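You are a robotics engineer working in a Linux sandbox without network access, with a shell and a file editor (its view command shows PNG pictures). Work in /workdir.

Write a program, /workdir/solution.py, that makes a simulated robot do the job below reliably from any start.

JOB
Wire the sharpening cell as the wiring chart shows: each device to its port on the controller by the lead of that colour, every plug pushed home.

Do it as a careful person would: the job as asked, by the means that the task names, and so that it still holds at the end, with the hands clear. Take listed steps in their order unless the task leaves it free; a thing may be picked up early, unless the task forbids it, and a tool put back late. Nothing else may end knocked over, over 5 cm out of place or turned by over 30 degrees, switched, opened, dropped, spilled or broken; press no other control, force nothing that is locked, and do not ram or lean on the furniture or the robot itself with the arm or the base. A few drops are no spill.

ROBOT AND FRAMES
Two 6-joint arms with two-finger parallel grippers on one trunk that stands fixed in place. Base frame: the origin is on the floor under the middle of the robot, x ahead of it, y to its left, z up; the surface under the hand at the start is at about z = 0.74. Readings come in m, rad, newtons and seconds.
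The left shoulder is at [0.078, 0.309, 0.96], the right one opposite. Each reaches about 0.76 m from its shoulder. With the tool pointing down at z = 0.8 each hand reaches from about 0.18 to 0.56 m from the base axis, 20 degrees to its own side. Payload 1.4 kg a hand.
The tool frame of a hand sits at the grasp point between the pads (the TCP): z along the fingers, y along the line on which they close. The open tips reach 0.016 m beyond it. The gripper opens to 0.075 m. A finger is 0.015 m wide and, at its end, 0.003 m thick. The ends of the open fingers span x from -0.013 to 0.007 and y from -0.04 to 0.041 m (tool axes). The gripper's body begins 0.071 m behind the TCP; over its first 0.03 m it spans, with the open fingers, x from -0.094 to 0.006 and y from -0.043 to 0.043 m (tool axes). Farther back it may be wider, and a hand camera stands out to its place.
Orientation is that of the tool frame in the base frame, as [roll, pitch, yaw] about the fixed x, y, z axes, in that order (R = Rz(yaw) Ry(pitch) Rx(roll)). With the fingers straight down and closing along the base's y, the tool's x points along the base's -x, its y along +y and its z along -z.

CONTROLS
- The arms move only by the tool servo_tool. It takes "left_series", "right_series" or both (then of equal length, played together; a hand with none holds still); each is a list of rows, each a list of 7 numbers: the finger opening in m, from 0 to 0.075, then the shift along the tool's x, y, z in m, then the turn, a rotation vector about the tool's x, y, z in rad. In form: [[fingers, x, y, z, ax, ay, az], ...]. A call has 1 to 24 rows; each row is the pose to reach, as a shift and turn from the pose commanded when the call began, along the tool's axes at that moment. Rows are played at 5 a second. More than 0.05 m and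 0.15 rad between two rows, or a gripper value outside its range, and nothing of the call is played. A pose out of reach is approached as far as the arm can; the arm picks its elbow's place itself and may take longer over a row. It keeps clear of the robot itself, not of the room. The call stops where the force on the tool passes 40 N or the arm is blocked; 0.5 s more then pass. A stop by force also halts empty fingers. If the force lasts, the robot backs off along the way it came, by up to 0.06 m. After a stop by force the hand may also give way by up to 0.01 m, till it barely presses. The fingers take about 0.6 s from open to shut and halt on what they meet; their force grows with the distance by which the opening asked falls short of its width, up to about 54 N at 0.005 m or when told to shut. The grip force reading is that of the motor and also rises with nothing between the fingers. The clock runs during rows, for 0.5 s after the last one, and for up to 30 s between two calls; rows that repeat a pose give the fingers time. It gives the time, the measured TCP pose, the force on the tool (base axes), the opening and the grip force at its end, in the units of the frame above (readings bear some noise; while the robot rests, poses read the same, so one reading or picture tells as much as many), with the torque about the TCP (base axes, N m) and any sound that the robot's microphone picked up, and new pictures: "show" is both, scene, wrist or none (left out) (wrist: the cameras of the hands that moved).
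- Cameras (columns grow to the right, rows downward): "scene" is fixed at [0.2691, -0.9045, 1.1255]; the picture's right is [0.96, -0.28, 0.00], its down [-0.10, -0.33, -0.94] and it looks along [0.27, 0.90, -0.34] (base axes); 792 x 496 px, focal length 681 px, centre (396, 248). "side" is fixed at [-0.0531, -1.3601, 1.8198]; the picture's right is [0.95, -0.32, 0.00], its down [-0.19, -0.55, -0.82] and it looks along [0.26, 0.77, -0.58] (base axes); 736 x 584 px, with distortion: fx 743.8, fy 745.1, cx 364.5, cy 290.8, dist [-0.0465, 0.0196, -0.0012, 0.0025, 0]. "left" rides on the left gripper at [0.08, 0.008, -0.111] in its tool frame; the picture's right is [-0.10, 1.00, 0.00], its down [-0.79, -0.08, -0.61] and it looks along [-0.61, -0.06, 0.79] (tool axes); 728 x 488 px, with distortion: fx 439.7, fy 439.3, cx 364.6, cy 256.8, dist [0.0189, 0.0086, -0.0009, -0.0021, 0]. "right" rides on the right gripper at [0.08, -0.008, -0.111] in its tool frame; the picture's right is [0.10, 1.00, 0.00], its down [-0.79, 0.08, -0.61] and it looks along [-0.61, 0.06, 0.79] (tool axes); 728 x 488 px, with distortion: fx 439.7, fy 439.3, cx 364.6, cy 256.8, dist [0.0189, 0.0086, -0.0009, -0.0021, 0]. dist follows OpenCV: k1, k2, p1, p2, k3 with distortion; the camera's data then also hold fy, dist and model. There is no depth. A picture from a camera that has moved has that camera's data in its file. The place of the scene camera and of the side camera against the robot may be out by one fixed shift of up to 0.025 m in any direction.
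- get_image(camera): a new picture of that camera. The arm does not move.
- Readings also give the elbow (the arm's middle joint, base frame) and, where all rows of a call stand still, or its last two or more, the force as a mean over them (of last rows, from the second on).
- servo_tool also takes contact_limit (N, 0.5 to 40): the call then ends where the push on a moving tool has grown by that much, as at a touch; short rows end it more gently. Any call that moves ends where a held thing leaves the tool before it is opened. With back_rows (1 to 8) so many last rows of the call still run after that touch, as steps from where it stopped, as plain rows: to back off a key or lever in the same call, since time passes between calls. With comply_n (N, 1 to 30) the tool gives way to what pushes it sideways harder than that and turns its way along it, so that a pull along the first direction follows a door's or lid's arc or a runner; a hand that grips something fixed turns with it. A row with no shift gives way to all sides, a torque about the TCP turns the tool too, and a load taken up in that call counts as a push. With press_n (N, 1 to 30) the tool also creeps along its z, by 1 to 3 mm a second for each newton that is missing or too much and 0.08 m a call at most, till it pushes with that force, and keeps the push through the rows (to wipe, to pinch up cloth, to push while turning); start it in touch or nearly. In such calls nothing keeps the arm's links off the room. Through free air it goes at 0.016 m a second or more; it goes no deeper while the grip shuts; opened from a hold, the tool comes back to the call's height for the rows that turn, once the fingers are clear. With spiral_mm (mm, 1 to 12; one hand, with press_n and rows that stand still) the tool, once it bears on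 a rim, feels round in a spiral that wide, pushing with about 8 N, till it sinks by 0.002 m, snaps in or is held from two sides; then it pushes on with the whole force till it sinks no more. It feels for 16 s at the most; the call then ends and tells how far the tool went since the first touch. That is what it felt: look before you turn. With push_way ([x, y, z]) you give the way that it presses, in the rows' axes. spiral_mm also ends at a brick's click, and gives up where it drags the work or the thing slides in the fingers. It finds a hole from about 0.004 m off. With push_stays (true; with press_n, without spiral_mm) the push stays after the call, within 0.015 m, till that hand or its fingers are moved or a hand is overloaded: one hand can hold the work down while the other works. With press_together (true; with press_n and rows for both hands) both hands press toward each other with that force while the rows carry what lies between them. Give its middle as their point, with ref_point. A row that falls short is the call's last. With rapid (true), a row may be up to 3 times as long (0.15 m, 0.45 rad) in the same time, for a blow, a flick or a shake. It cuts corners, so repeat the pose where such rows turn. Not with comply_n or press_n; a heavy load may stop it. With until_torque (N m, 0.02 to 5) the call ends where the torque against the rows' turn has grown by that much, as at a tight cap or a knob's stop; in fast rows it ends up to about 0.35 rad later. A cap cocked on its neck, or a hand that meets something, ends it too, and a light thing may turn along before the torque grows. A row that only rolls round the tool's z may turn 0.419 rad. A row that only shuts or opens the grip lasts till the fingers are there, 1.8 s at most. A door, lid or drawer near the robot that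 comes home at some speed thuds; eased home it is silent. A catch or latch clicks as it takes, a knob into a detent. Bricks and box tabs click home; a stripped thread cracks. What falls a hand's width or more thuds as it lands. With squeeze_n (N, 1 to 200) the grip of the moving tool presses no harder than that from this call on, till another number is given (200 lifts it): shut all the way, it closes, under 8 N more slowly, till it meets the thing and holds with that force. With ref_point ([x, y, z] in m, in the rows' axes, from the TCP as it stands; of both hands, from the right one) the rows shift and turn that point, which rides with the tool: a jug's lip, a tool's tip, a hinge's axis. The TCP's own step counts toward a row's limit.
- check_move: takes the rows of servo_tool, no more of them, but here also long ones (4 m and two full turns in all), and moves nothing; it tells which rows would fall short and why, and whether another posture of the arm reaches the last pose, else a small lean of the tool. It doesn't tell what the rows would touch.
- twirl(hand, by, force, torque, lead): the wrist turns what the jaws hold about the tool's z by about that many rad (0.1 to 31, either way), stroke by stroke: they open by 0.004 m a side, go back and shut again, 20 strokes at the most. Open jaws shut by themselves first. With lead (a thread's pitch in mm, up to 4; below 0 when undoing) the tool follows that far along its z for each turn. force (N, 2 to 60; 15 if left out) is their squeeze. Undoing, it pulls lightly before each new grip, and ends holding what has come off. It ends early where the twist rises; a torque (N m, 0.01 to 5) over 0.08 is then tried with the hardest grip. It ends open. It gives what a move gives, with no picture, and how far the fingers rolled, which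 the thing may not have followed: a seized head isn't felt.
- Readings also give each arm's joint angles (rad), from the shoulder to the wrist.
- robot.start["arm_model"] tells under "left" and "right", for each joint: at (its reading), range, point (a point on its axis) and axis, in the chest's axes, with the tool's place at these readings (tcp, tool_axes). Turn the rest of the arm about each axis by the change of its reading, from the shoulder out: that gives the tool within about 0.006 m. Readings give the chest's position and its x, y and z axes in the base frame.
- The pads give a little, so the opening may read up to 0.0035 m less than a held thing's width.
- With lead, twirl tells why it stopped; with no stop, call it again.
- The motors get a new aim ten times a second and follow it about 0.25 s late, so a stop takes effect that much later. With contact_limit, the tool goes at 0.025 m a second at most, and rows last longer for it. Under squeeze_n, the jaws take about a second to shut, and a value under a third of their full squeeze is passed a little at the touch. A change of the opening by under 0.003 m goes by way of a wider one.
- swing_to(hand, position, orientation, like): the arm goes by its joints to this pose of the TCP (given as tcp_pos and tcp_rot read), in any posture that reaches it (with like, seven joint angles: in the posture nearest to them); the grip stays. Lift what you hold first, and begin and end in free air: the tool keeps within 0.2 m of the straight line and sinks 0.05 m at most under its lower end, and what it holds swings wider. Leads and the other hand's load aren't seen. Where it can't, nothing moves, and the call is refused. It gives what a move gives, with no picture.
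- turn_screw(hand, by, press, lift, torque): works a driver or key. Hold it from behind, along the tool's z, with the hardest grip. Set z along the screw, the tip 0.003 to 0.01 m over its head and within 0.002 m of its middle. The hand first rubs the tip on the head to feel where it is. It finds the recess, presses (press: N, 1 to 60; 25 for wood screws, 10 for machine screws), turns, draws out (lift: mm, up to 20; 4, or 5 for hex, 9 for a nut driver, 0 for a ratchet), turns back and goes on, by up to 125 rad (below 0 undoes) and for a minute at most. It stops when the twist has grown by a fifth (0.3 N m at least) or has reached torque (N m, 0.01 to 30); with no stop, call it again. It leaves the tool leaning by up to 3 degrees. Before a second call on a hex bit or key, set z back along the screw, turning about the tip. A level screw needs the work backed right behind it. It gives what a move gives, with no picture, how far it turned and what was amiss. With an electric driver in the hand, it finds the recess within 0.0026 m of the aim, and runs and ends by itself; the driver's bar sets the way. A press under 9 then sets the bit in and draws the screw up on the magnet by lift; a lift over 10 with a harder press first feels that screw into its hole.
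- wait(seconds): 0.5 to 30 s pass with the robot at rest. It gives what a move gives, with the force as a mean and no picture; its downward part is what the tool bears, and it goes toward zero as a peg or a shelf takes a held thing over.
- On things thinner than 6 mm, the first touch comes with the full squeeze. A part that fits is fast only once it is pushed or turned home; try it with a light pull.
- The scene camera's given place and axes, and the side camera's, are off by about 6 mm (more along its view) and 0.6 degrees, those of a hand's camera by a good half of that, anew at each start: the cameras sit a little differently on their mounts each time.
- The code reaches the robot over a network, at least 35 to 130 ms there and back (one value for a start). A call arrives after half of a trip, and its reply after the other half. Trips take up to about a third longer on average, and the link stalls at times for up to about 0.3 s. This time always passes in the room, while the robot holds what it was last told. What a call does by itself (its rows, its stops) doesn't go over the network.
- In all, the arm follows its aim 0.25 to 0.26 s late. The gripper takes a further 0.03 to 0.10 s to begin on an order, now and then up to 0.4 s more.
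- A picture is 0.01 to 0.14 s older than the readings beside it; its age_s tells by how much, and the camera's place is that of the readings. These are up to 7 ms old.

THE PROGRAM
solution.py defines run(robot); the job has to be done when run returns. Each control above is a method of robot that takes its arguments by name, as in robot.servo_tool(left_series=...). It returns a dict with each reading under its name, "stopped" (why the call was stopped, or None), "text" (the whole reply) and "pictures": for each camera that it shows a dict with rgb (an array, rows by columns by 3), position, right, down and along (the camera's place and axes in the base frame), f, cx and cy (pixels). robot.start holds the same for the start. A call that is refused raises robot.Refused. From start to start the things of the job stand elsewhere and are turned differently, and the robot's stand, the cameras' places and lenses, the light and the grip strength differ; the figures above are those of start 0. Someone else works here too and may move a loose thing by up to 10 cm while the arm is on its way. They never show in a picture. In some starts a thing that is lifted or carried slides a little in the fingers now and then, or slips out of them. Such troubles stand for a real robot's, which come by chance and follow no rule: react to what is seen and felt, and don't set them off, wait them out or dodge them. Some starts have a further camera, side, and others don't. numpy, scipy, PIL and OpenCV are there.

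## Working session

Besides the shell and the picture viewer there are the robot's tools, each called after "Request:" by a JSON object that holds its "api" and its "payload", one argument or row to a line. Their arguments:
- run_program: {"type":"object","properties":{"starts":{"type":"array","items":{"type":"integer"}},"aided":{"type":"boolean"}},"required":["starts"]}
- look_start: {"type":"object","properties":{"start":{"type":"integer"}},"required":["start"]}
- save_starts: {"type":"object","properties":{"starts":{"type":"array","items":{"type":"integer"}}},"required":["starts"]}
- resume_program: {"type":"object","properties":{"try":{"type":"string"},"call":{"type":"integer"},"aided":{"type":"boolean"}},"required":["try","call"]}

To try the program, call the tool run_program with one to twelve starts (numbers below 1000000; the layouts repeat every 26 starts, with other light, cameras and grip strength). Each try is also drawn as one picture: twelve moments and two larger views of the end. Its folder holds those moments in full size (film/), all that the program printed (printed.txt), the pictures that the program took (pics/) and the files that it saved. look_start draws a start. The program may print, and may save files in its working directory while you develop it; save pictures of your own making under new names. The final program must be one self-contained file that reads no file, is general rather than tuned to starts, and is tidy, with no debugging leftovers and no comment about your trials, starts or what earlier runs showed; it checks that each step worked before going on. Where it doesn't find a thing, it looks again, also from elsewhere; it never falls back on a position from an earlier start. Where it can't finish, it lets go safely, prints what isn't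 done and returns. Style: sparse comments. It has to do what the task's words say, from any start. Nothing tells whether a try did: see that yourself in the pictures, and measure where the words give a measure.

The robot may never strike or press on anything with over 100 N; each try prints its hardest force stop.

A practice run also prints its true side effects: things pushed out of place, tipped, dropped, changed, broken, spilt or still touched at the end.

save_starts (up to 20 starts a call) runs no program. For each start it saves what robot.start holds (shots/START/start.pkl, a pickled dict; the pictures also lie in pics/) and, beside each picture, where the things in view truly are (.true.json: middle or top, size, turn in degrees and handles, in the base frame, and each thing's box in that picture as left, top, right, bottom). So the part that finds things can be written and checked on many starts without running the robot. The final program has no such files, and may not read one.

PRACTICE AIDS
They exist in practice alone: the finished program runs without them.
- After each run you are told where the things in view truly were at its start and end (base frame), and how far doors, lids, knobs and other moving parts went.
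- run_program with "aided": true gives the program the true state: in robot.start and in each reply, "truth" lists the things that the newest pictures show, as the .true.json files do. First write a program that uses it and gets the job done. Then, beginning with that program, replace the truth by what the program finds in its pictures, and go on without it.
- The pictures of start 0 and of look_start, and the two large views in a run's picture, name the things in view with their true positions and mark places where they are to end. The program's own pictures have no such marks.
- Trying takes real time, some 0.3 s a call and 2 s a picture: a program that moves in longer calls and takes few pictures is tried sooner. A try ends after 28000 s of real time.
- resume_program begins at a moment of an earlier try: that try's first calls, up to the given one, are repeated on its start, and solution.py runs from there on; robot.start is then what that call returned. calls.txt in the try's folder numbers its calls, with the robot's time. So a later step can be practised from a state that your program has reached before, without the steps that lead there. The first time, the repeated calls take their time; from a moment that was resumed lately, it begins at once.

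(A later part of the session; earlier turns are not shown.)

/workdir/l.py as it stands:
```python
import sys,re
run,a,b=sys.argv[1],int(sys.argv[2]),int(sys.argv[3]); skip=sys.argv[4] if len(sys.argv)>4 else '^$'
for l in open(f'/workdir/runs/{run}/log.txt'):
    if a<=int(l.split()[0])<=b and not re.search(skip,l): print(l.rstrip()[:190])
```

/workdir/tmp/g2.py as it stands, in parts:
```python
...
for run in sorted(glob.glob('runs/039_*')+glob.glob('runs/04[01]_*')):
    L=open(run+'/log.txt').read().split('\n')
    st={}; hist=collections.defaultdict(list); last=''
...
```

```bash
cd /workdir && ls runs/042_start1009/film runs/042_start1011/film; ls runs/042_start1009/d00* runs/042_start1009/d01[0-2]*; sed -n 80,90p runs/042_start1009/calls.txt | cut -c1-200; sed -n 434,442p runs/042_start1011/calls.txt | cut -c1-200; ls runs/042_start1009/pics | head -30; cat m.py
```

```text
runs/042_start1009/film:
00_0s.png
01_90s.png
02_149s.png
03_301s.png
04_578s.png
05_880s.png
06_1085s.png
07_1481s.png
08_2027s.png
09_2628s.png
10_2914s.png
11_3326s.png

runs/042_start1011/film:
00_0s.png
01_53s.png
02_106s.png
03_199s.png
04_309s.png
05_478s.png
06_696s.png
07_858s.png
08_1060s.png
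09_1377s.png
10_1696s.png
11_2048s.png
runs/042_start1009/d0004_survey.jpg
runs/042_start1009/d0006_survey.jpg
runs/042_start1009/d0008_survey.jpg
runs/042_start1009/d0010_survey.jpg
runs/042_start1009/d0012_survey.jpg
runs/042_start1009/d0014_survey.jpg
runs/042_start1009/d0017_survey.jpg
runs/042_start1009/d0019_survey.jpg
runs/042_start1009/d0021_survey.jpg
runs/042_start1009/d0023_survey.jpg
runs/042_start1009/d0025_survey.jpg
runs/042_start1009/d0027_survey.jpg
runs/042_start1009/d0031_over.jpg
runs/042_start1009/d0035_over.jpg
runs/042_start1009/d0037_find.jpg
runs/042_start1009/d0039_find.jpg
runs/042_start1009/d0041_hover.jpg
runs/042_start1009/d0046_low.jpg
runs/042_start1009/d0054_hand.jpg
runs/042_start1009/d0057_hand.jpg
runs/042_start1009/d0063_take.jpg
runs/042_start1009/d0071_take.jpg
runs/042_start1009/d0082_hand.jpg
runs/042_start1009/d0088_hand.jpg
runs/042_start1009/d0090_hand.jpg
runs/042_start1009/d0110_hand.jpg
runs/042_start1009/d0113_hand.jpg
runs/042_start1009/d0122_hand.jpg
runs/042_start1009/d0122_socket.jpg
80 146.0 s servo_tool
81 149.3 s servo_tool
82 149.4 s get_image
83 153.8 s servo_tool
84 155.3 s servo_tool
85 156.2 s swing_to
86 157.1 s swing_to
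87 158.7 s servo_tool
88 158.9 s get_image
89 162.1 s servo_tool
90 162.3 s get_image
434 631.5 s get_image
435 635.4 s servo_tool
436 635.4 s get_image
437 640.1 s servo_tool
438 643.3 s servo_tool
439 644.3 s swing_to
440 645.0 s swing_to
441 646.2 s servo_tool
442 648.2 s servo_tool
000_left.json
000_left.png
000_right.json
000_right.png
000_scene.json
000_scene.png
000_side.json
000_side.png
005_right.json
005_right.png
008_right.json
008_right.png
010_right.json
010_right.png
013_right.json
013_right.png
016_right.json
016_right.png
018_right.json
018_right.png
022_left.json
022_left.png
025_left.json
025_left.png
027_left.json
027_left.png
030_left.json
030_left.png
033_left.json
033_left.png
import sys,cv2,os
from mont import *
# m.py out cols total_width files...
ims=[]
for f in sys.argv[4:]:
    if os.path.exists(f):
        i=cv2.imread(f)[...,::-1].copy(); cv2.putText(i,os.path.basename(f)[:-4],(4,16),0,.55,(255,0,255),1,cv2.LINE_AA); ims.append(i)
save(sys.argv[1],mont(ims,int(sys.argv[2]),int(sys.argv[3]) or None))
```

```bash
cd /workdir && R=runs/042_start1009; python3 m.py tmp/a.png 2 1400 $R/film/00_0s.png $R/film/02_149s.png $R/d0031_over.jpg $R/d0035_over.jpg $R/film/03_301s.png $R/film/05_880s.png
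```

```text
(no output)
```

View /workdir/tmp/a.png

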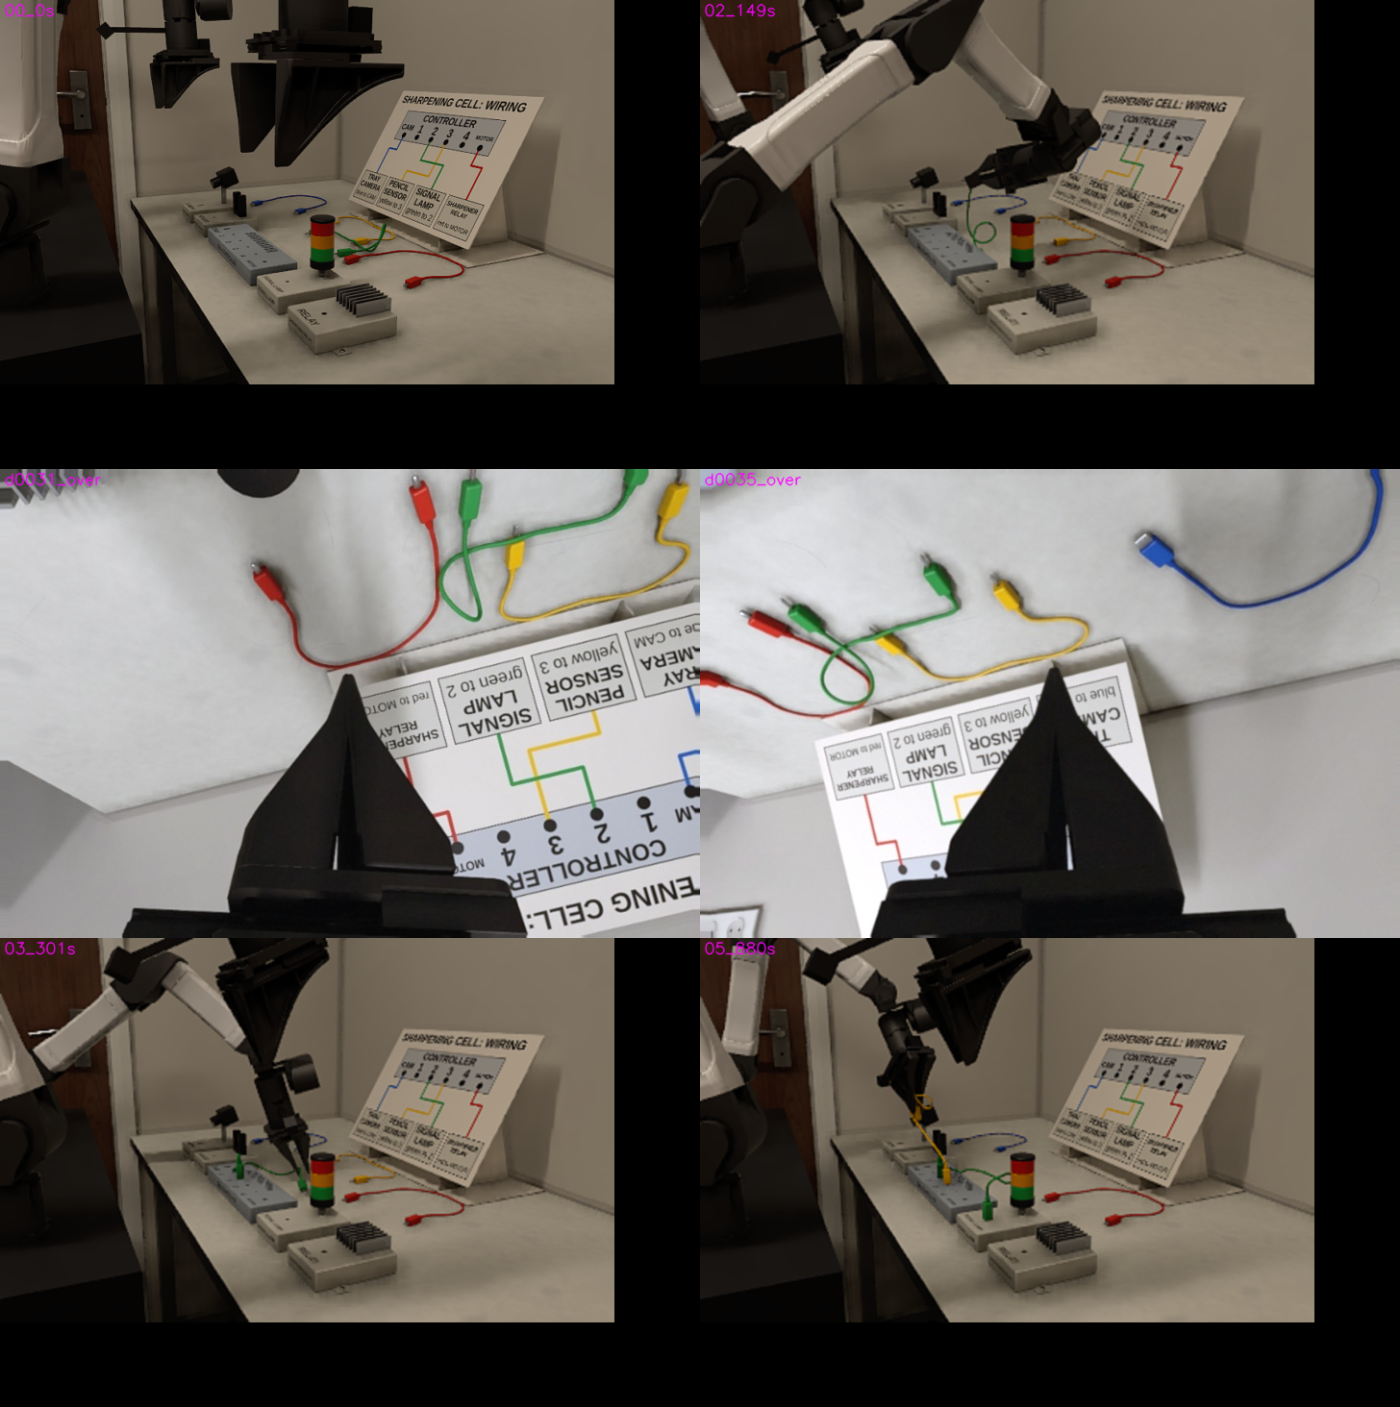

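```bash
cd /workdir && grep -E "blocked|force on the tool|REFUSED" runs/03[4-9]_*/log.txt runs/04*_*/log.txt | sed -E 's/runs\///; s/\/log.txt//; s/; the commanded.*//; s/servo_tool stopped in//; s/\(the readings.*//' | cut -c1-170; ls -d runs/03[4-9]_* runs/04*_* | wc -l
```

```text
034_start20: 609    !  row 3 (left hand): the force on the tool passed its limit at 40 N 
034_start22: 269    !  row 1 (right hand): the force on the tool passed its limit at 40 N 
034_start22: 269    ! REFUSED swing_to it found no way there; nothing moved
034_start22: 269    ! REFUSED swing_to it found no way there; nothing moved
034_start22: 273    !  row 16 (right hand): the force on the tool passed its limit at 71 N 
034_start24: 179    !  row 8 (right hand): the force on the tool passed its limit at 45 N 
034_start24: 345    !  row 14 (right hand): the force on the tool passed its limit at 47 N 
037_start30: 582    !  row 11 (right hand): the force on the tool passed its limit at 51 N 
037_start30: 586    !  row 5 (right hand): the force on the tool passed its limit at 582 N 
037_start33: 342    !  row 3 (left hand): the arm was blocked
037_start35: 758    !  row 4 (left hand): the arm was blocked
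039_start39: 801    !  row 9 (left hand): the force on the tool passed its limit at 40 N 
039_start39: 806    !  row 5 (left hand): the force on the tool passed its limit at 40 N 
039_start39:1176    ! REFUSED swing_to it found no way there; nothing moved
039_start39:1188    ! REFUSED swing_to it found no way there; nothing moved
039_start39:1407    !  row 16 (left hand): the arm was blocked
039_start39:1426    ! REFUSED swing_to it found no way there; nothing moved
039_start39:1529    !  row 6 (right hand): the force on the tool passed its limit at 47 N 
039_start39:1535    !  row 6 (right hand): the force on the tool passed its limit at 45 N 
039_start39:1541    !  row 6 (right hand): the force on the tool passed its limit at 46 N 
039_start39:1547    !  row 6 (right hand): the force on the tool passed its limit at 47 N 
039_start41: 641    ! REFUSED swing_to it found no way there; nothing moved
039_start41: 643    ! REFUSED swing_to it found no way there; nothing moved
039_start41: 643    ! REFUSED swing_to it found no way there; nothing moved
039_start41: 643    ! REFUSED swing_to it found no way there; nothing moved
039_start41: 643    ! REFUSED swing_to it found no way there; nothing moved
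039_start44:1044    !  row 14 (left hand): the force on the tool passed its limit at 64 N 
039_start45: 112    !  row 3 (right hand): the force on the tool passed its limit at 40 N 
039_start46: 546    ! REFUSED swing_to it found no way there; nothing moved
039_start46: 549    ! REFUSED swing_to it found no way there; nothing moved
039_start46: 551    ! REFUSED swing_to it found no way there; nothing moved
039_start46: 551    ! REFUSED swing_to it found no way there; nothing moved
039_start46: 554    ! REFUSED swing_to it found no way there; nothing moved
039_start46: 556    ! REFUSED swing_to it found no way there; nothing moved
039_start46: 558    ! REFUSED swing_to it found no way there; nothing moved
039_start46: 561    ! REFUSED swing_to it found no way there; nothing moved
039_start46: 563    ! REFUSED swing_to it found no way there; nothing moved
039_start46: 565    ! REFUSED swing_to it found no way there; nothing moved
039_start46: 565    ! REFUSED swing_to it found no way there; nothing moved
039_start46: 568    ! REFUSED swing_to it found no way there; nothing moved
039_start46: 570    ! REFUSED swing_to it found no way there; nothing moved
039_start46: 572    ! REFUSED swing_to it found no way there; nothing moved
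039_start46: 575    ! REFUSED swing_to it found no way there; nothing moved
039_start46: 575    ! REFUSED swing_to it found no way there; nothing moved
039_start46: 577    ! REFUSED swing_to it found no way there; nothing moved
039_start46: 579    ! REFUSED swing_to it found no way there; nothing moved
039_start46: 582    ! REFUSED swing_to it found no way there; nothing moved
039_start46: 582    ! REFUSED swing_to it found no way there; nothing moved
039_start46: 582    ! REFUSED swing_to it found no way there; nothing moved
039_start46: 582    ! REFUSED swing_to it found no way there; nothing moved
040_start52:  12    ! REFUSED servo_tool 0.08220000000000001 is not a number from 0 to 0.075
040_start52:  14    ! REFUSED servo_tool 0.08220000000000001 is not a number from 0 to 0.075
040_start52:  16    ! REFUSED servo_tool 0.08220000000000001 is not a number from 0 to 0.075
040_start53: 253    !  row 3 (left hand): the arm was blocked
040_start53: 263    !  row 9 (left hand): the force on the tool passed its limit at 40 N 
040_start53: 269    !  row 8 (left hand): the force on the tool passed its limit at 41 N 
040_start53:1297    !  row 5 (right hand): the arm was blocked (hand on something outside)
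040_start67: 511    !  row 3 (left hand): the arm was blocked
040_start67: 536    !  row 3 (left hand): the arm was blocked
040_start67: 660    !  row 10 (left hand): the arm was blocked
040_start67: 663    ! REFUSED swing_to it found no way there; nothing moved
040_start67: 798    ! REFUSED swing_to it found no way there; nothing moved
040_start67: 909    ! REFUSED swing_to it found no way there; nothing moved
040_start67:1013    ! REFUSED swing_to it found no way there; nothing moved
040_start67:1066    !  row 4 (right hand): the force on the tool passed its limit at 40 N 
040_start67:1447    ! REFUSED swing_to it found no way there; nothing moved
040_start67:1565    !  row 14 (left hand): the force on the tool passed its limit at 44 N 
040_start67:1638    ! REFUSED swing_to it found no way there; nothing moved
040_start67:1926    ! REFUSED swing_to it found no way there; nothing moved
040_start70: 410    !  row 3 (right hand): the arm was blocked
040_start72: 316    !  row 2 (left hand): the arm was blocked
040_start72: 343    !  row 16 (left hand): the arm was blocked
040_start72: 377    !  row 3 (left hand): the arm was blocked
040_start72:1356    !  row 5 (right hand): the force on the tool passed its limit at 40 N 
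040_start72:1375    !  row 1 (right hand): the force on the tool passed its limit at 40 N 
041_start79: 733    !  row 3 (right hand): the arm was blocked
041_start79: 762    !  row 3 (right hand): the arm was blocked
041_start79: 811    !  row 3 (right hand): the arm was blocked
041_start93: 410    !  row 1 (right hand): the force on the tool passed its limit at 40 N 
042_start1008: 348    !  row 3 (left hand): the arm was blocked
042_start1009:  84    !  row 5 (right hand): the force on the tool passed its limit at 40 N 
042_start1011: 438    !  row 13 (right hand): the arm was blocked (forearm on something outside)
042_start1012: 456    !  row 3 (left hand): the arm was blocked
76
```

```bash
cd /workdir && cat dev.py; ls runs/042_start1011/s0*; python3 l.py 042_start1011 446 860 'option|overlain|aim|find|climb|label|hole' | cut -c1-200 | head -120
```

```text
import glob,json,time
from mont import *
for f in sorted(glob.glob('/workdir/src/[a-w]_*.py')): exec(compile(open(f).read(),f,'exec'))
say=lambda *a:None
np.set_printoptions(precision=4,suppress=True,linewidth=170)
def truth(s):
    T={}
    for c in ['scene','right','left','side']:
        for t in json.load(open(f'/workdir/shots/{s}/pics/000_{c}.true.json'))['things']:
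            if 'plug' in t['name']: T[(t['name'].split()[0],tuple(t['centre']))]=t
    return T
def show(v): return (255*np.clip(v.rgb*.75,0,1)**.8).astype(np.uint8)
def meas(r,h): return frame(Rot.from_euler('xyz',r[h+'_tcp_rot']).as_matrix(),r[h+'_tcp_pos'])
from PIL import Image
def dumps(run,tags=None):
    out=[]
    with open(f'/workdir/runs/{run}/views.pkl','rb') as f:
        while True:
            try: d=pickle.load(f)
            except EOFError: break
            if tags is None or d[0] in tags: out.append(d)
    return out
def view_of(run,d):
    calls=[int(l.split()[0]) for l in open(f'/workdir/runs/{run}/calls.txt') if 'get_image' in l]
    files=sorted((f for f in glob.glob(f'/workdir/runs/{run}/pics/*.png') if '/000_' not in f),key=lambda f:int(f.split('/')[-1].split('_')[0]))
    n=files[len(files)-len(calls)+calls.index(d['call'])][:-4]
    p=json.load(open(n+'.json')); p['rgb']=np.array(Image.open(n+'.png').convert('RGB'))
    v=View(p); v.__dict__.update(d); return v
def wrap(a): return (a+np.pi)%(2*np.pi)-np.pi
def lying(colour, place, yaw, level=TABLE):
    along = np.array([np.cos(yaw), np.sin(yaw), 0])
    return frame(np.c_[EZ, np.cross(along, EZ), along], [place[0], place[1], level + PLUGS[colour][0][0]])


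import pickle
def state(run,call):
    f=[f for f in sorted(glob.glob(f'/workdir/runs/{run}/s*.pkl')) if int(f[-8:-4])<=call][-1]
    ns=dict(globals()); exec(open('/workdir/src/x_dev.py').read(),ns)
    return ns['job_load'](None,f)[0]
def view_at(run,call):
    for d in dumps(run):
        for v in d[3]:
            if v['call']==call: return view_of(run,v)
def draw_plug(im,v,colour,C,col=(255,0,255)):
    half,pin,_=PLUGS[colour]
    p,n,rad=plug_outline(v,colour,C); P=apply(C,p); uv=v.pixels(P)+n*(rad*v.f[0]/P[:,2])[:,None]
    for u in np.vstack([uv,v.pixels(apply(C,[[0,0,half[2]+pin]]))]):
        if v.inside(u,1): im[int(round(u[1])),int(round(u[0]))]=col
    return im
def crop(im,u,r=90,k=2):
    return cv2.resize(cv2.getRectSubPix(im,(2*r,2*r),(float(round(u[0]))+.5,float(round(u[1]))+.5)),None,fx=k,fy=k,interpolation=cv2.INTER_NEAREST)
def grey3(m): return np.repeat((np.clip(m,0,1)*255).astype(np.uint8)[...,None],3,2)
_view_at=view_at
def view_at(run,call):
    v=_view_at(run,call)
    if v is not None: v.blocks=state(run,max(call,60)).room.blocks(False)
    return v
runs/042_start1011/s0035.pkl
runs/042_start1011/s0055.pkl
runs/042_start1011/s0111.pkl
runs/042_start1011/s0136.pkl
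runs/042_start1011/s0214.pkl
runs/042_start1011/s0232.pkl
runs/042_start1011/s0296.pkl
runs/042_start1011/s0326.pkl
runs/042_start1011/s0384.pkl
runs/042_start1011/s0407.pkl
runs/042_start1011/s0457.pkl
runs/042_start1011/s0490.pkl
runs/042_start1011/s0516.pkl
runs/042_start1011/s0570.pkl
runs/042_start1011/s0590.pkl
runs/042_start1011/s0663.pkl
runs/042_start1011/s0684.pkl
runs/042_start1011/s0750.pkl
runs/042_start1011/s0798.pkl
runs/042_start1011/s0817.pkl
runs/042_start1011/s0871.pkl
runs/042_start1011/s0892.pkl
runs/042_start1011/s0976.pkl
runs/042_start1011/s0997.pkl
 462   fit 1.03 (0.636 0.195 0.741) (0.982 0.187 0.011) (-1.000 -0.003)
 462   fit 0.55 (0.512 0.025 0.749) (-0.987 0.161 -0.006) (-0.753 0.658)
 462 plan blue CAM 2.94 (0.512 0.024 0.749) (-0.987 0.161 0.000) left front
 468   again 0.53 (0.504 0.022 0.757) (-0.956 0.162 0.244) (0.961 -0.130)
 473 low (1.1 5.3 1.0) 0.60 0.13
 483 touch (1.3 -0.4 0.5) load (0.000 0.000 0.000 0.000 0.000 0.000)
 484 shut left [phi 119.8 psi -0 s 9.8 off 0.7 y 2.4] 0 None
 484 SETBACK blue the blue plug is not between the fingers
 495   fit 1.03 (0.634 0.195 0.744) (0.978 0.208 -0.014) (-0.999 0.030)
 495   fit 0.80 (0.514 0.030 0.756) (-0.986 0.160 -0.052) (0.998 0.020)
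 495 plan blue CAM 2.00 (0.514 0.030 0.756) (-0.987 0.161 0.000) left front
 497   again 0.67 (0.505 0.027 0.757) (-0.983 0.180 -0.032) (0.988 0.154)
 502 low (-5.4 -1.3 -1.0) 0.65 0.33
 509 touch (-0.1 0.1 1.1) load (0.000 0.000 -0.069 0.383 0.000 0.000)
 510 shut left [phi 114.8 psi -0 s 11.2 off 1.1 y 0.0] 0 None
 510 SETBACK blue the blue plug is not between the fingers
 526 shift blue (0.633 0.195 0.745) 4 737 0 0.87
 533 tow left (0.580 0.184 0.756) (-0.618 -0.303 0.336) gap 0.0013
 533 tow to (0.478 0.009 0.766) 0.60 1.00 0 0
 548   fit 0.92 (0.532 0.032 0.751) (0.814 0.538 -0.219) (-0.959 0.181)
 548   fit 0.65 (0.511 0.014 0.747) (-0.120 0.990 -0.077) (-0.935 0.347)
 548 plan blue CAM 4.62 (0.510 0.016 0.748) (-0.120 0.990 -0.077) left front
 550   again 0.63 (0.512 0.020 0.745) (-0.123 0.992 -0.036) (-0.964 0.264)
 556 low (-1.4 1.4 1.0) 0.54 0.30
 565 touch (2.0 -1.6 4.2) load (0.0 14.8 0.0 0.0 0.0 0.0)
 566 shut left [phi 115.2 psi -165 s 9.1 off 4.8 y -3.9] 0.002 None
 566 SETBACK blue the blue plug is not between the fingers
 576   fit 0.93 (0.545 0.020 0.748) (0.818 0.528 -0.229) (-0.968 -0.098)
 576   fit 0.70 (0.520 0.013 0.743) (-0.123 0.992 -0.010) (0.344 0.939)
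 576 plan blue CAM 3.30 (0.517 0.016 0.749) (-0.123 0.992 0.000) left front
 578   again 0.52 (0.522 0.021 0.754) (-0.205 0.976 0.075) (0.941 -0.331)
 583 low (0.2 1.8 1.0) 0.65 0.24
 587 touch (-0.877 0.782 0.623) load (0.000 0.000 0.000 0.000 0.000 0.000)
 588 shut left [phi 118.6 psi 16 s 12.2 off 0.5 y -2.3] 0.0157 None
 590 in hand left [phi 118.6 psi 0 s 12.3 off 0.5 y 0.0] -> [phi 118.5 psi 0 s 12.0 off 2.3 y 1.0] 0.82 0.0157
 590 meet left 1.14 (0.416 0.037 0.936) (-0.482 0.843 -0.239) [phi 20.0 psi 90 s -5.0 off -0.0 y 0.0] q2 1.70 1.50
 592 in hand: slid? 0 [phi 118.4 psi -0 s 12.1 off 1.3 y -0.8] False
 592 in hand: blurred 0
 592 in hand left [phi 118.5 psi 0 s 12.0 off 2.3 y 1.0] -> [phi 118.4 psi -0 s 12.1 off 1.3 y -0.8] 0.50 0.0157
 595 take (-3.7 -2.1 -5.6) 3.61 0.62 0.09709
 597 take (2.2 -0.9 -3.6) 2.57 0.56 0.12
 600 at (0.695 0.105 0.865) giver moved 0.33 load (0.000 0.000 0.000 -0.014 0.000 0.000)
 601 squeeze 10 2.00
 602 RETAKE the fingers caught more than the blue plug
 606 in hand: slid? 0.14 [phi 118.4 psi -0 s 14.7 off -3.6 y -0.5] False
 606 in hand left [phi 118.4 psi -0 s 12.1 off 1.3 y -0.8] -> [phi 118.1 psi 0 s 5.8 off -5.8 y -0.0] 0.66 0.0157
 606 meet left 6.44 (0.370 0.032 0.932) (-0.625 0.755 -0.195) [phi 25.0 psi 90 s -5.0 off 0.0 y 0.0] q2 1.67 1.27
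 608 in hand: slid? 0.90 [phi 118.1 psi 0 s 4.0 off -2.1 y 1.6] True
 608 in hand left [phi 118.1 psi 0 s 5.8 off -5.8 y -0.0] -> [phi 117.5 psi 0 s 5.0 off -1.5 y 1.5] 0.90 0.0157
 611 take (-5.5 -7.4 -8.6) 6.38 0.59 0.08411
 614 take (1.3 1.4 -2.2) 2.96 0.58 0.11
 617 at (0.819 0.574 0.094) giver moved 0.43 load (0.000 0.000 0.158 0.000 0.000 0.000)
 618 squeeze 10 2.60
 619 RETAKE the fingers caught more than the blue plug
 623 in hand left [phi 117.5 psi 0 s 5.0 off -1.5 y 1.5] -> [phi 117.5 psi 0 s 5.2 off -1.5 y 1.4] 0.90 0.0157
 623 meet left 7.87 (0.336 0.081 0.910) (-0.490 0.844 -0.219) [phi 25.0 psi -90 s -5.0 off 0.0 y 0.0] q2 2.65 1.30
 626 in hand: slid? 0.37 [phi 117.5 psi 0 s 5.6 off -1.8 y 1.8] True
 626 in hand left [phi 117.5 psi 0 s 5.2 off -1.5 y 1.4] -> [phi 117.4 psi 0 s 10.6 off 1.0 y 1.3] 0.38 0.0157
 630 take (-2.3 -0.3 -4.5) 7.53 0.53 0.16
 637 take (4.7 -0.2 -2.2) 5.36 0.61 0.11
 645 at (2.9 0.6 5.4) giver moved 5.49 load (16.4 0.0 0.0 4.6 0.0 0.0)
 645 RETAKE the hands did not meet to pass the blue plug
 650 in hand: slid? 0.40 [phi 117.3 psi 0 s 10.7 off 1.1 y 1.3] True
 650 in hand left [phi 117.4 psi 0 s 10.6 off 1.0 y 1.3] -> [phi 116.8 psi 0 s 14.6 off 3.7 y 0.9] 0.34 0.0157
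 650 SETBACK blue the hands cannot pass the blue plug
 650 lay down (0.501 -0.014 0.761) -0.04492
 669   fit 0.95 (0.500 0.049 0.748) (-0.825 0.564 -0.014) (-1.000 -0.017)
 669   fit 0.78 (0.519 -0.019 0.748) (-0.974 0.208 0.085) (-0.979 -0.187)
 669 plan blue CAM 2.09 (0.520 -0.019 0.747) (-0.974 0.208 0.085) left front
 674   again 0.84 (0.521 -0.018 0.747) (-0.975 0.190 0.118) (-0.970 -0.212)
 679 low (-0.5 -1.2 0.1) 0.73 0.18
 681 touch (0.605 -0.517 -0.003) load (0.000 0.000 0.009 0.000 0.000 0.000)
 682 shut left [phi 120.0 psi 165 s 10.3 off 0.1 y 0.3] 0.0159 None
 684 in hand: slid? 0.39 [phi 116.8 psi -180 s 9.4 off 2.4 y 0.7] False
 684 in hand: blurred 0.45
 684 in hand left [phi 120.0 psi 180 s 10.3 off 0.1 y 0.0] -> [phi 116.8 psi -180 s 9.4 off 2.4 y 0.7] 0.50 0.0159
 684 meet left 1.95 (0.407 0.013 0.908) (-0.643 0.707 -0.294) [phi 25.0 psi -90 s -5.0 off 0.0 y 0.0] q2 1.93 1.25
 689 in hand: slid? 0.14 [phi 116.7 psi -180 s 9.0 off 2.4 y -1.1] False
 689 in hand: blurred 0
 689 in hand left [phi 116.8 psi -180 s 9.4 off 2.4 y 0.7] -> [phi 116.7 psi -180 s 9.0 off 2.4 y -1.1] 0.50 0.0159
 693 take (-3.6 0.2 -5.3) 6.10 0.46 0.12
 697 take (1.0 -1.1 -0.3) 4.24 0.45 0.16
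 699 at (0.476 -0.142 0.380) giver moved 0.21 load (0.000 0.000 0.000 0.000 0.000 0.000)
 700 squeeze 10 3.80
 701 RETAKE the fingers caught more than the blue plug
 705 in hand: slid? 0 [phi 116.6 psi -180 s 8.8 off 2.1 y -0.9] False
 705 in hand: blurred 0
 705 in hand left [phi 116.7 psi -180 s 9.0 off 2.4 y -1.1] -> [phi 116.6 psi -180 s 8.8 off 2.1 y -0.9] 0.50 0.0159
 705 meet left 4.30 (0.449 0.067 0.924) (-0.112 0.985 -0.129) [phi 20.0 psi -90 s -5.0 off -0.0 y 0.0] q2 1.40 1.95
 707 in hand left [phi 116.6 psi -180 s 8.8 off 2.1 y -0.9] -> [phi 116.6 psi -180 s 8.9 off 2.1 y 0.7] 0.87 0.0159
 712 take (-0.4 -6.1 -2.6) 2.51 0.62 0
 714 take (1.0 0.2 -0.6) 0.49 0.52 0
 716 at (-0.058 0.414 -0.357) giver moved 0.22 load (0.000 0.000 0.000 0.000 0.000 0.000)
 717 squeeze 10 2.20
 718 RETAKE the fingers caught more than the blue plug
 723 in hand left [phi 116.6 psi -180 s 8.9 off 2.1 y 0.7] -> [phi 116.6 psi -180 s 8.9 off 2.0 y 0.7] 0.75 0.0159
 723 meet left 8.11 (0.454 0.002 0.910) (-0.261 0.818 -0.512) [phi 20.0 psi -90 s -5.0 off -0.0 y 0.0] q2 2.23 1.65
 725 in hand: slid? 0.57 [phi 116.6 psi 180 s 8.8 off 2.1 y 0.0] False
 725 in hand: blurred 0
 725 in hand left [phi 116.6 psi -180 s 8.9 off 2.0 y 0.7] -> [phi 116.6 psi 180 s 8.8 off 2.1 y 0.0] 0.50 0.0159
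 728 take (-3.6 0.0 -4.5) 3.75 0.55 0.03922
 730 take (0.967 -0.089 0.101) 1.07 0.52 0.06731
 732 at (-0.555 0.632 -0.425) giver moved 0.18 load (0.000 0.000 0.000 0.000 0.000 0.000)
 733 squeeze 10 1.80
 734 RETAKE the fingers caught more than the blue plug
 738 in hand: slid? 0.30 [phi 116.6 psi 180 s 8.7 off 2.1 y -0.4] False
 738 in hand: blurred 0
 738 in hand left [phi 116.6 psi 180 s 8.8 off 2.1 y 0.0] -> [phi 116.6 psi 180 s 8.7 off 2.1 y -0.4] 0.50 0.0159
 738 SETBACK blue the hands cannot pass the blue plug
 738 lay down (0.501 0.021 0.759) -0.03007
 760 shift blue (0.495 0.017 0.740) 4 737 403 0.69
 768 tow left (0.467 0.052 0.755) (-0.571 0.210 0.792) gap 0.002
 768 tow to (0.502 0.125 0.765) 0.85 1.00 0 0
 784   fit 0.98 (0.464 0.150 0.747) (-0.413 0.885 0.216) (-0.971 -0.103)
 784   fit 0.81 (0.521 0.038 0.749) (-0.605 0.784 0.135) (-0.959 -0.249)
 784   fit 0.59 (0.463 0.115 0.858) (-0.365 0.386 0.847) (-0.509 0.152)
 784 plan blue CAM 5.32 (0.522 0.037 0.748) (-0.605 0.784 0.135) left front
 787   again 0.71 (0.522 0.043 0.748) (-0.587 0.808 -0.037) (-0.959 -0.282)
 792 low (-1.9 0.8 1.0) 0.52 0.37
 792 SETBACK blue the blue plug is no longer where it was
```

```bash
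cd /workdir && grep -E "squeeze|meet" runs/042_start1011/log.txt | sed -E 's/q2.*//' | awk '{printf "%s%s", ($2=="meet"?"\n":" | "), $0}' | sed -E 's/ +/ /g; s/off [-0-9.]+ y 0.0//; s/[0-9]+ squeeze//g'; R=runs/042_start1011; python3 m.py tmp/a.png 4 1440 $R/d0410_hand.jpg $R/d0416_take.jpg $R/d0420_take.jpg $R/d0431_hand.jpg $R/d0707_hand.jpg $R/d0712_take.jpg $R/d0714_take.jpg $R/d0723_hand.jpg $R/d0725_hand.jpg $R/d0728_take.jpg $R/d0730_take.jpg $R/d0738_hand.jpg
```

```text
 55 meet right 2.51 (0.537 -0.140 0.906) (-0.182 -0.944 -0.276) [phi 25.0 psi 90 s -5.5 ] |  10 -0.10 |  200 -1.00
 136 meet right 3.88 (0.412 -0.192 0.943) (0.872 0.487 -0.047) [phi -120.0 psi 90 s 11.5 ] |  10 -0.40 |  200 -1.20
 158 meet left 5.69 (0.313 -0.158 0.937) (0.357 0.897 0.261) [phi 40.0 psi 180 s -5.5 ] |  10 -0.20 |  200 -1.10
 232 meet right 3.09 (0.371 -0.170 0.914) (-0.652 -0.742 -0.154) [phi 25.0 psi 90 s -5.5 ] |  10 -0.30 |  200 -0.70
 326 meet right 2.22 (0.403 -0.064 0.937) (0.986 0.154 -0.066) [phi 20.0 psi -90 s -5.5 ] |  10 -0.20 |  200 -1.00
 407 meet left 3.85 (0.472 0.197 0.906) (-0.268 0.953 -0.143) [phi 20.0 psi -90 s -5.0 ] |  10 1.50
 431 meet left 6.44 (0.537 0.141 0.874) (0.078 0.908 -0.412) [phi 15.0 psi -90 s -5.0 ] 
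 434 meet left 15.69 (0.558 0.195 0.919) (0.521 0.840 -0.152) [phi 10.0 psi 90 s -7.0 ] 
 590 meet left 1.14 (0.416 0.037 0.936) (-0.482 0.843 -0.239) [phi 20.0 psi 90 s -5.0 ] |  10 2.00
 606 meet left 6.44 (0.370 0.032 0.932) (-0.625 0.755 -0.195) [phi 25.0 psi 90 s -5.0 ] |  10 2.60
 623 meet left 7.87 (0.336 0.081 0.910) (-0.490 0.844 -0.219) [phi 25.0 psi -90 s -5.0 ] | 645 RETAKE the hands did not meet to pass the blue plug
 684 meet left 1.95 (0.407 0.013 0.908) (-0.643 0.707 -0.294) [phi 25.0 psi -90 s -5.0 ] |  10 3.80
 705 meet left 4.30 (0.449 0.067 0.924) (-0.112 0.985 -0.129) [phi 20.0 psi -90 s -5.0 ] |  10 2.20
 723 meet left 8.11 (0.454 0.002 0.910) (-0.261 0.818 -0.512) [phi 20.0 psi -90 s -5.0 ] |  10 1.80
 817 meet right 11.32 (0.464 -0.269 0.932) (-0.146 -0.964 -0.221) [phi 35.0 psi 90 s -5.5 ] |  10 -0.80 |  200 -1.00
 892 meet right 3.17 (0.382 -0.227 0.963) (0.602 0.757 0.253) [phi -150.0 psi 90 s 11.5 ] |  10 -0.70 |  200 -1.10
 915 meet left 4.79 (0.494 -0.250 0.955) (0.163 0.987 0.013) [phi 40.0 psi 180 s -5.5 ] |  10 -0.20 |  200 -0.80
 997 meet left 3.22 (0.465 0.055 0.940) (0.584 0.809 0.064) [phi 25.0 psi 90 s -5.0 ] |  10 2.10
1016 meet left 4.87 (0.411 0.077 0.908) (-0.489 0.789 -0.373) [phi 20.0 psi -90 s -5.0 ] |  10 2.70
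1032 meet left 5.94 (0.434 0.154 0.962) (0.023 0.983 0.184) [phi 20.0 psi 90 s -5.0 ] |  10 2.10
1081 meet left 1.44 (0.418 0.032 0.903) (-0.612 0.727 -0.311) [phi 25.0 psi -90 s -5.0 ] |  10 1.80
1101 meet left 4.34 (0.466 0.025 0.905) (0.105 0.922 -0.372) [phi 20.0 psi -90 s -5.0 ] |  10 2.40
1118 meet left 4.03 (0.516 0.177 0.947) (0.057 0.973 0.223) [phi 20.0 psi 90 s -5.0 ] |  10 -0.20 |  200 -1.00
1197 meet left 5.31 (0.385 0.136 0.931) (0.830 -0.557 0.036) [phi -135.0 psi -90 s 11.0 ] |  10 -0.60 |  200 -1.30
1219 meet right 6.87 (0.484 0.085 0.970) (0.029 -0.998 0.060) [phi 25.0 psi 180 s -5.0 ] |  10 -0.40 |  200 -0.70
```

View /workdir/tmp/a.png

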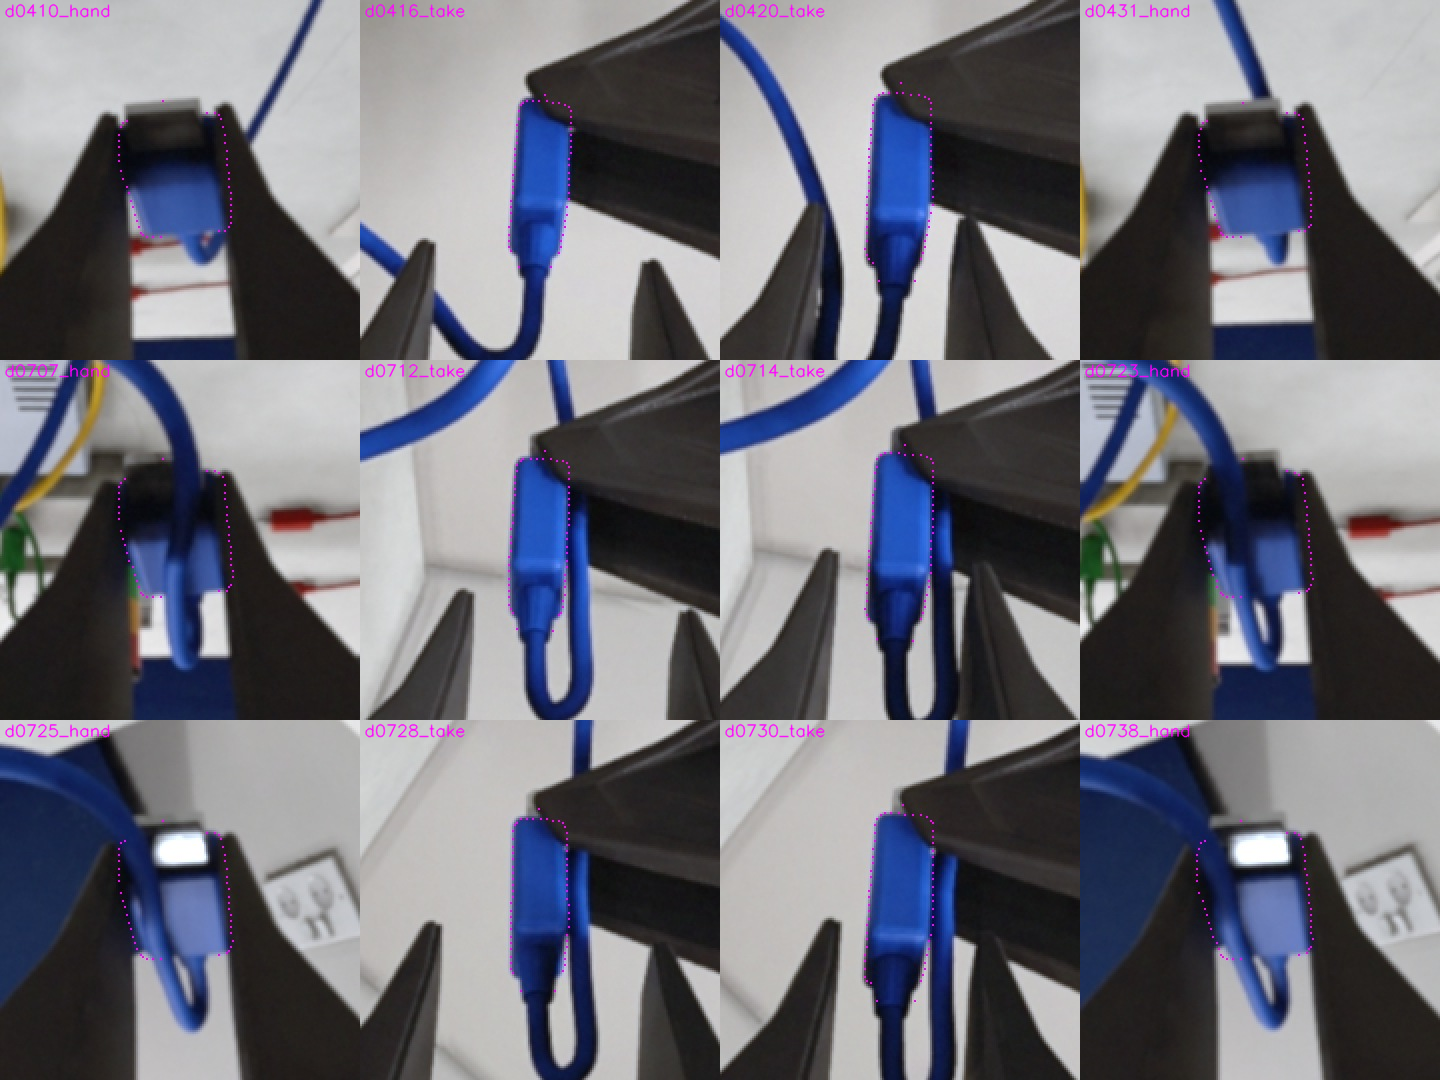

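```bash
cd /workdir; sed -n 1,135p src/b_vision.py; grep -n "^def \|^class \|^[A-Z_, ]* = " src/c_calib.py src/g_find.py | cut -c1-170
```

```text
TABLE, TOP = 0.74, 0.77
HUES = {'red': (0, 20), 'yellow': (46, 20), 'green': (132, 38), 'blue': (220, 28)}
# Half sizes of the body (thickness, width, length), and the pin's length and half width.
PLUGS = {'red': ((0.0065, 0.0065, 0.0135), 0.009, 0.00275), 'yellow': ((0.0065, 0.0065, 0.0135), 0.014, 0.00175),
         'green': ((0.0065, 0.0065, 0.0135), 0.014, 0.00175), 'blue': ((0.005, 0.0085, 0.013), 0.01, 0.006)}
BEVEL = 0.0018
# Distances behind the body, and the radius of the cable's boot there.
BOOT = [(0.002, 0.0039), (0.004, 0.0036), (0.006, 0.0033), (0.008, 0.003)]
FINGERTIPS = np.array([[0.006, -0.039, 0.0152], [0.006, 0.039, 0.0152]])
THIN, FAT = 0.5, 0.6
CORNERS = np.array([[i, j, k] for i in (-1, 1) for j in (-1, 1) for k in (-1, 1)], float)


def disc(size):
    size = int(size) | 1
    return cv2.getStructuringElement(cv2.MORPH_ELLIPSE, (size, size))


def thinner(mask, width):
    """A mask without its parts that are at least so wide."""
    wide = (cv2.distanceTransform(mask, cv2.DIST_L2, 5) > width / 2).astype(np.uint8)
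    return (mask > cv2.dilate(wide, disc(2.6 * width))).astype(np.uint8)


def sample(image, uv):
    return map_coordinates(image, np.moveaxis(uv, -1, 0)[::-1], np.float32, order=1, mode='nearest')


def blocked(points, eye, blocks, margin):
    """Which points have one of the blocks, widened by a margin, between them and the eye."""
    ray = eye - points + 1e-9
    hit = np.zeros(points.shape[:-1], bool)
    for x0, x1, y0, y1, top in blocks:
        a, b = (np.array([x0, y0, 0]) - margin - points) / ray, (np.array([x1, y1, top]) + margin - points) / ray
        hit |= np.maximum(np.minimum(a, b).max(-1), 0) < np.minimum(np.maximum(a, b).min(-1), 1)
    return hit


def segment_distance(p, a, b):
    s = np.clip((p - a) @ (b - a) / ((b - a) @ (b - a) + 1e-12), 0, 1)
    return np.linalg.norm(p - a - s[:, None] * (b - a), axis=1)


class View:
    """An undistorted, white-balanced picture; T is the camera's pose."""

    def __init__(self, picture):
        self.f = np.array([picture['f'], picture.get('fy', picture['f'])], float)
        self.c = np.array([picture['cx'], picture['cy']], float)
        self.T = frame(squared(np.c_[picture['right'], picture['down'], picture['along']]), picture['position'])
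        rgb = np.ascontiguousarray(picture['rgb'])
        self.size = np.array(rgb.shape[1::-1])
        if picture.get('dist') is not None:
            K = np.array([[self.f[0], 0, self.c[0]], [0, self.f[1], self.c[1]], [0, 0, 1]])
            maps = cv2.initUndistortRectifyMap(K, np.array(picture['dist'], float), None, K,
                                               rgb.shape[1::-1], cv2.CV_32FC1)
            rgb = cv2.remap(rgb, *maps, cv2.INTER_CUBIC, borderMode=cv2.BORDER_REPLICATE)
        rgb = cv2.GaussianBlur(rgb.astype(np.float32), (0, 0), 0.6) + 2
        few = rgb[::4, ::4].reshape(-1, 3)
        light = few[few.sum(1) >= np.percentile(few.sum(1), 60)]
        warm = light[:, 0] / light[:, 2]
        self.rgb = rgb / np.median(light[warm >= np.percentile(warm, 40)], axis=0).astype(np.float32)
        self.grey = self.rgb.mean(2)
        self.hue, self.sat, self.val = cv2.split(cv2.cvtColor(self.rgb, cv2.COLOR_RGB2HSV))
        chroma = self.sat * self.val
        self.vivid = (self.sat > 0.48) & (chroma > 0.09)
        # Highlights are paler, and count where a vivid rim borders on them.
        self.vivid |= (self.sat > 0.28) & (chroma > 0.22) & (cv2.dilate(self.vivid.astype(np.uint8), disc(41)) > 0)
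        self.masks = {}
        self.hands, self.blocks = np.zeros((0, 4)), np.zeros((0, 5))

    def pixels(self, points):
        return points[..., :2] / np.maximum(points[..., 2:], 1e-3) * self.f + self.c

    def project(self, points):
        return self.pixels(apply(inv(self.T), points))

    def inside(self, uv, border=0):
        return np.all((uv >= border) & (uv <= self.size - 1 - border), axis=-1)

    def rays(self, uv):
        uv = np.asarray(uv, float)
        return np.concatenate([(uv - self.c) / self.f, np.ones(uv.shape[:-1] + (1,))], -1) @ self.T[:3, :3].T

    def on_level(self, uv, z):
        rays = self.rays(uv)
        return self.T[:3, 3] + rays * (z - self.T[2, 3]) / np.minimum(rays[..., 2:], -1e-3)

    def scale(self, point):
        return self.f[0] / max(apply(inv(self.T), point)[2], 0.02)

    def covered(self, points):
        """Which points, given in the camera's frame, the hands or the boxes may cover."""
        distance = np.linalg.norm(points, axis=1, keepdims=True)
        along = points / distance @ self.hands[:, :3].T
        beside = (self.hands[:, :3] ** 2).sum(1) - along ** 2
        radius = self.hands[:, 3]
        return (((beside < radius ** 2) & (along > radius) & (along < distance + 0.5 * radius)).any(1)
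                | blocked(apply(self.T, points), self.T[:3, 3], self.blocks, 0.001))

    def hued(self, colour):
        hue, span = HUES[colour]
        return np.abs((self.hue - hue + 180) % 360 - 180) < span

    def tint(self, colour):
        """How much of each pixel has that colour, from 0 to 1."""
        if colour not in self.masks:
            chroma = self.sat * self.val * self.hued(colour)
            near = cv2.dilate(chroma * self.vivid, disc(5))
            self.masks[colour] = np.where(near > 0, np.minimum(chroma / (near + 1e-6), 1), 0).astype(np.float32)
        return self.masks[colour]

    def foreign(self, colour):
        """The pixels on or beside things of the other colours."""
        if ('not', colour) not in self.masks:
            others = self.vivid & (self.tint(colour) < 0.1)
            self.masks['not', colour] = cv2.dilate(others.astype(np.float32), disc(5))
        return self.masks['not', colour]

    def marks(self):
        """Dark marks on the level of the box tops: pixel, place, length, width, fullness and direction."""
        ground = cv2.morphologyEx(self.grey, cv2.MORPH_CLOSE, np.ones((29, 29), np.uint8))
        dark = 1 - self.grey / ground
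        mask = (dark > 0.33) & (dark > 0.55 * cv2.dilate(dark, disc(7))) & (ground > 0.25)
        count, labels, stats, _ = cv2.connectedComponentsWithStats(mask.astype(np.uint8))
        found = []
        for i in range(1, count):
            x, y, w, h, area = stats[i]
            if not 5 <= area <= 1500 or not self.inside(np.array([[x, y], [x + w, y + h]]), 2).all():
                continue
            v, u = np.nonzero(labels[y:y + h, x:x + w] == i)
            u, v = u + x, v + y
            if self.sat[v, u].mean() > 0.55 and self.val[v, u].mean() > 0.2:
                continue
            places = self.on_level(np.c_[u, v], TOP)[:, :2]
src/c_calib.py:2:SOCKETS = {'camera': 0.32, 'sensor': 0.2, 'CAM': 0.105, '1': 0.063, '2': 0.021, '3': -0.021, '4': -0.063,
src/c_calib.py:4:SOCKET_SIZE = {name: (0.0125, 0.005) if name in ('camera', 'CAM') else (0.0052, 0.0052) if name in ('MOTOR', 'relay')
src/c_calib.py:6:MARKS = np.array([[0, y, TOP] for y in SOCKETS.values()] + [[0.031, 0.008 * k - 0.06, TOP] for k in range(16)])
src/c_calib.py:7:MARK_SIZE = np.array(list(SOCKET_SIZE.values()) + [(0.02, 0.0025)] * 16)
src/c_calib.py:10:def mark_kinds(marks):
src/c_calib.py:13:    L, W = MARK_SIZE[:, :1], MARK_SIZE[:, 1:]
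src/c_calib.py:18:def match_marks(marks, places, gate):
src/c_calib.py:27:def search_marks(marks, places=None, spread=None):
src/c_calib.py:53:class Calibration:
src/c_calib.py:59:    MEAN = np.r_[np.zeros(6), 0, 0.001, 0.002, 0.005, 0.002, 0, 0, -0.001, -0.001, -0.001, -0.001, -0.001,
src/c_calib.py:61:    SPREAD = np.r_[0.015, 0.02, 0.02, 0.035, 0.03, 0.035, 1e-5, 0.001, 0.002, 0.006, 0.006, 1e-5, [0.0006] * 6,
src/c_calib.py:88:        R = rot([x[39], x[40], 0])
src/c_calib.py:161:            H = np.diag(spread ** -2.0)
src/c_calib.py:174:                J = np.c_[np.tile(by_axis[:, :6], 5) * terms.ravel(), by_mount, -slope, by_axis[:, 6:], slope[:, :2]]
src/c_calib.py:179:                    W = np.linalg.inv(np.diag(noise) + shared @ shared.T)
src/g_find.py:1:LAMP = np.array([[0.058 + 0.023 * np.cos(a), -0.2 + 0.023 * np.sin(a), z]
src/g_find.py:3:LABEL_STEP, LABEL_RIM = 0.0003, 20
src/g_find.py:4:LABEL = np.c_[tuple(grid(np.arange(-120, -6) * LABEL_STEP, np.arange(-120, 120) * LABEL_STEP, 0))].reshape(114, 240, 3)
src/g_find.py:9:def lead_mask(view, colour, room):
src/g_find.py:24:def overlaps(view, room):
src/g_find.py:37:def blobs(view, colour, room):
src/g_find.py:55:def crossing_point(a, uv_a, b, uv_b):
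src/g_find.py:63:def cable_at_rear(view, colour, C):
src/g_find.py:76:def pointing(yaw, dip, roll=0.0):
src/g_find.py:80:def fit_loose(views, pixels, colour, centre, guess=None):
src/g_find.py:95:        R = pointing(yaw[k], dip[k])
src/g_find.py:114:def resting(plug, colour, room):
src/g_find.py:120:    R = pointing(yaw, dip).T @ P[:3, :3]
src/g_find.py:123:    P = frame(pointing(yaw, dip * (abs(dip) > 4 * DEG), roll if abs(roll - square) > 10 * DEG else square), P[:3, 3])
src/g_find.py:131:def find_plugs(views, colour, room, known):
src/g_find.py:159:def find_again(view, plug, colour, room):
src/g_find.py:173:def cable_end(view, colour, room, origin):
src/g_find.py:182:def lead_points(views, colour, room, centre):
src/g_find.py:188:        P = apply(inv(view.T), points)
src/g_find.py:199:def lettering(view, hole):
src/g_find.py:210:def note_labels(view, room):
src/g_find.py:222:def by_label(view, socket, room):
src/g_find.py:233:def seat_gap(view, socket, room):
src/g_find.py:247:def is_home(readings, last):
src/g_find.py:256:def clutter(plug, colour, points):
src/g_find.py:268:def overlain(plug, colours, points):
src/g_find.py:277:def in_jaws(view, colour, room):
```

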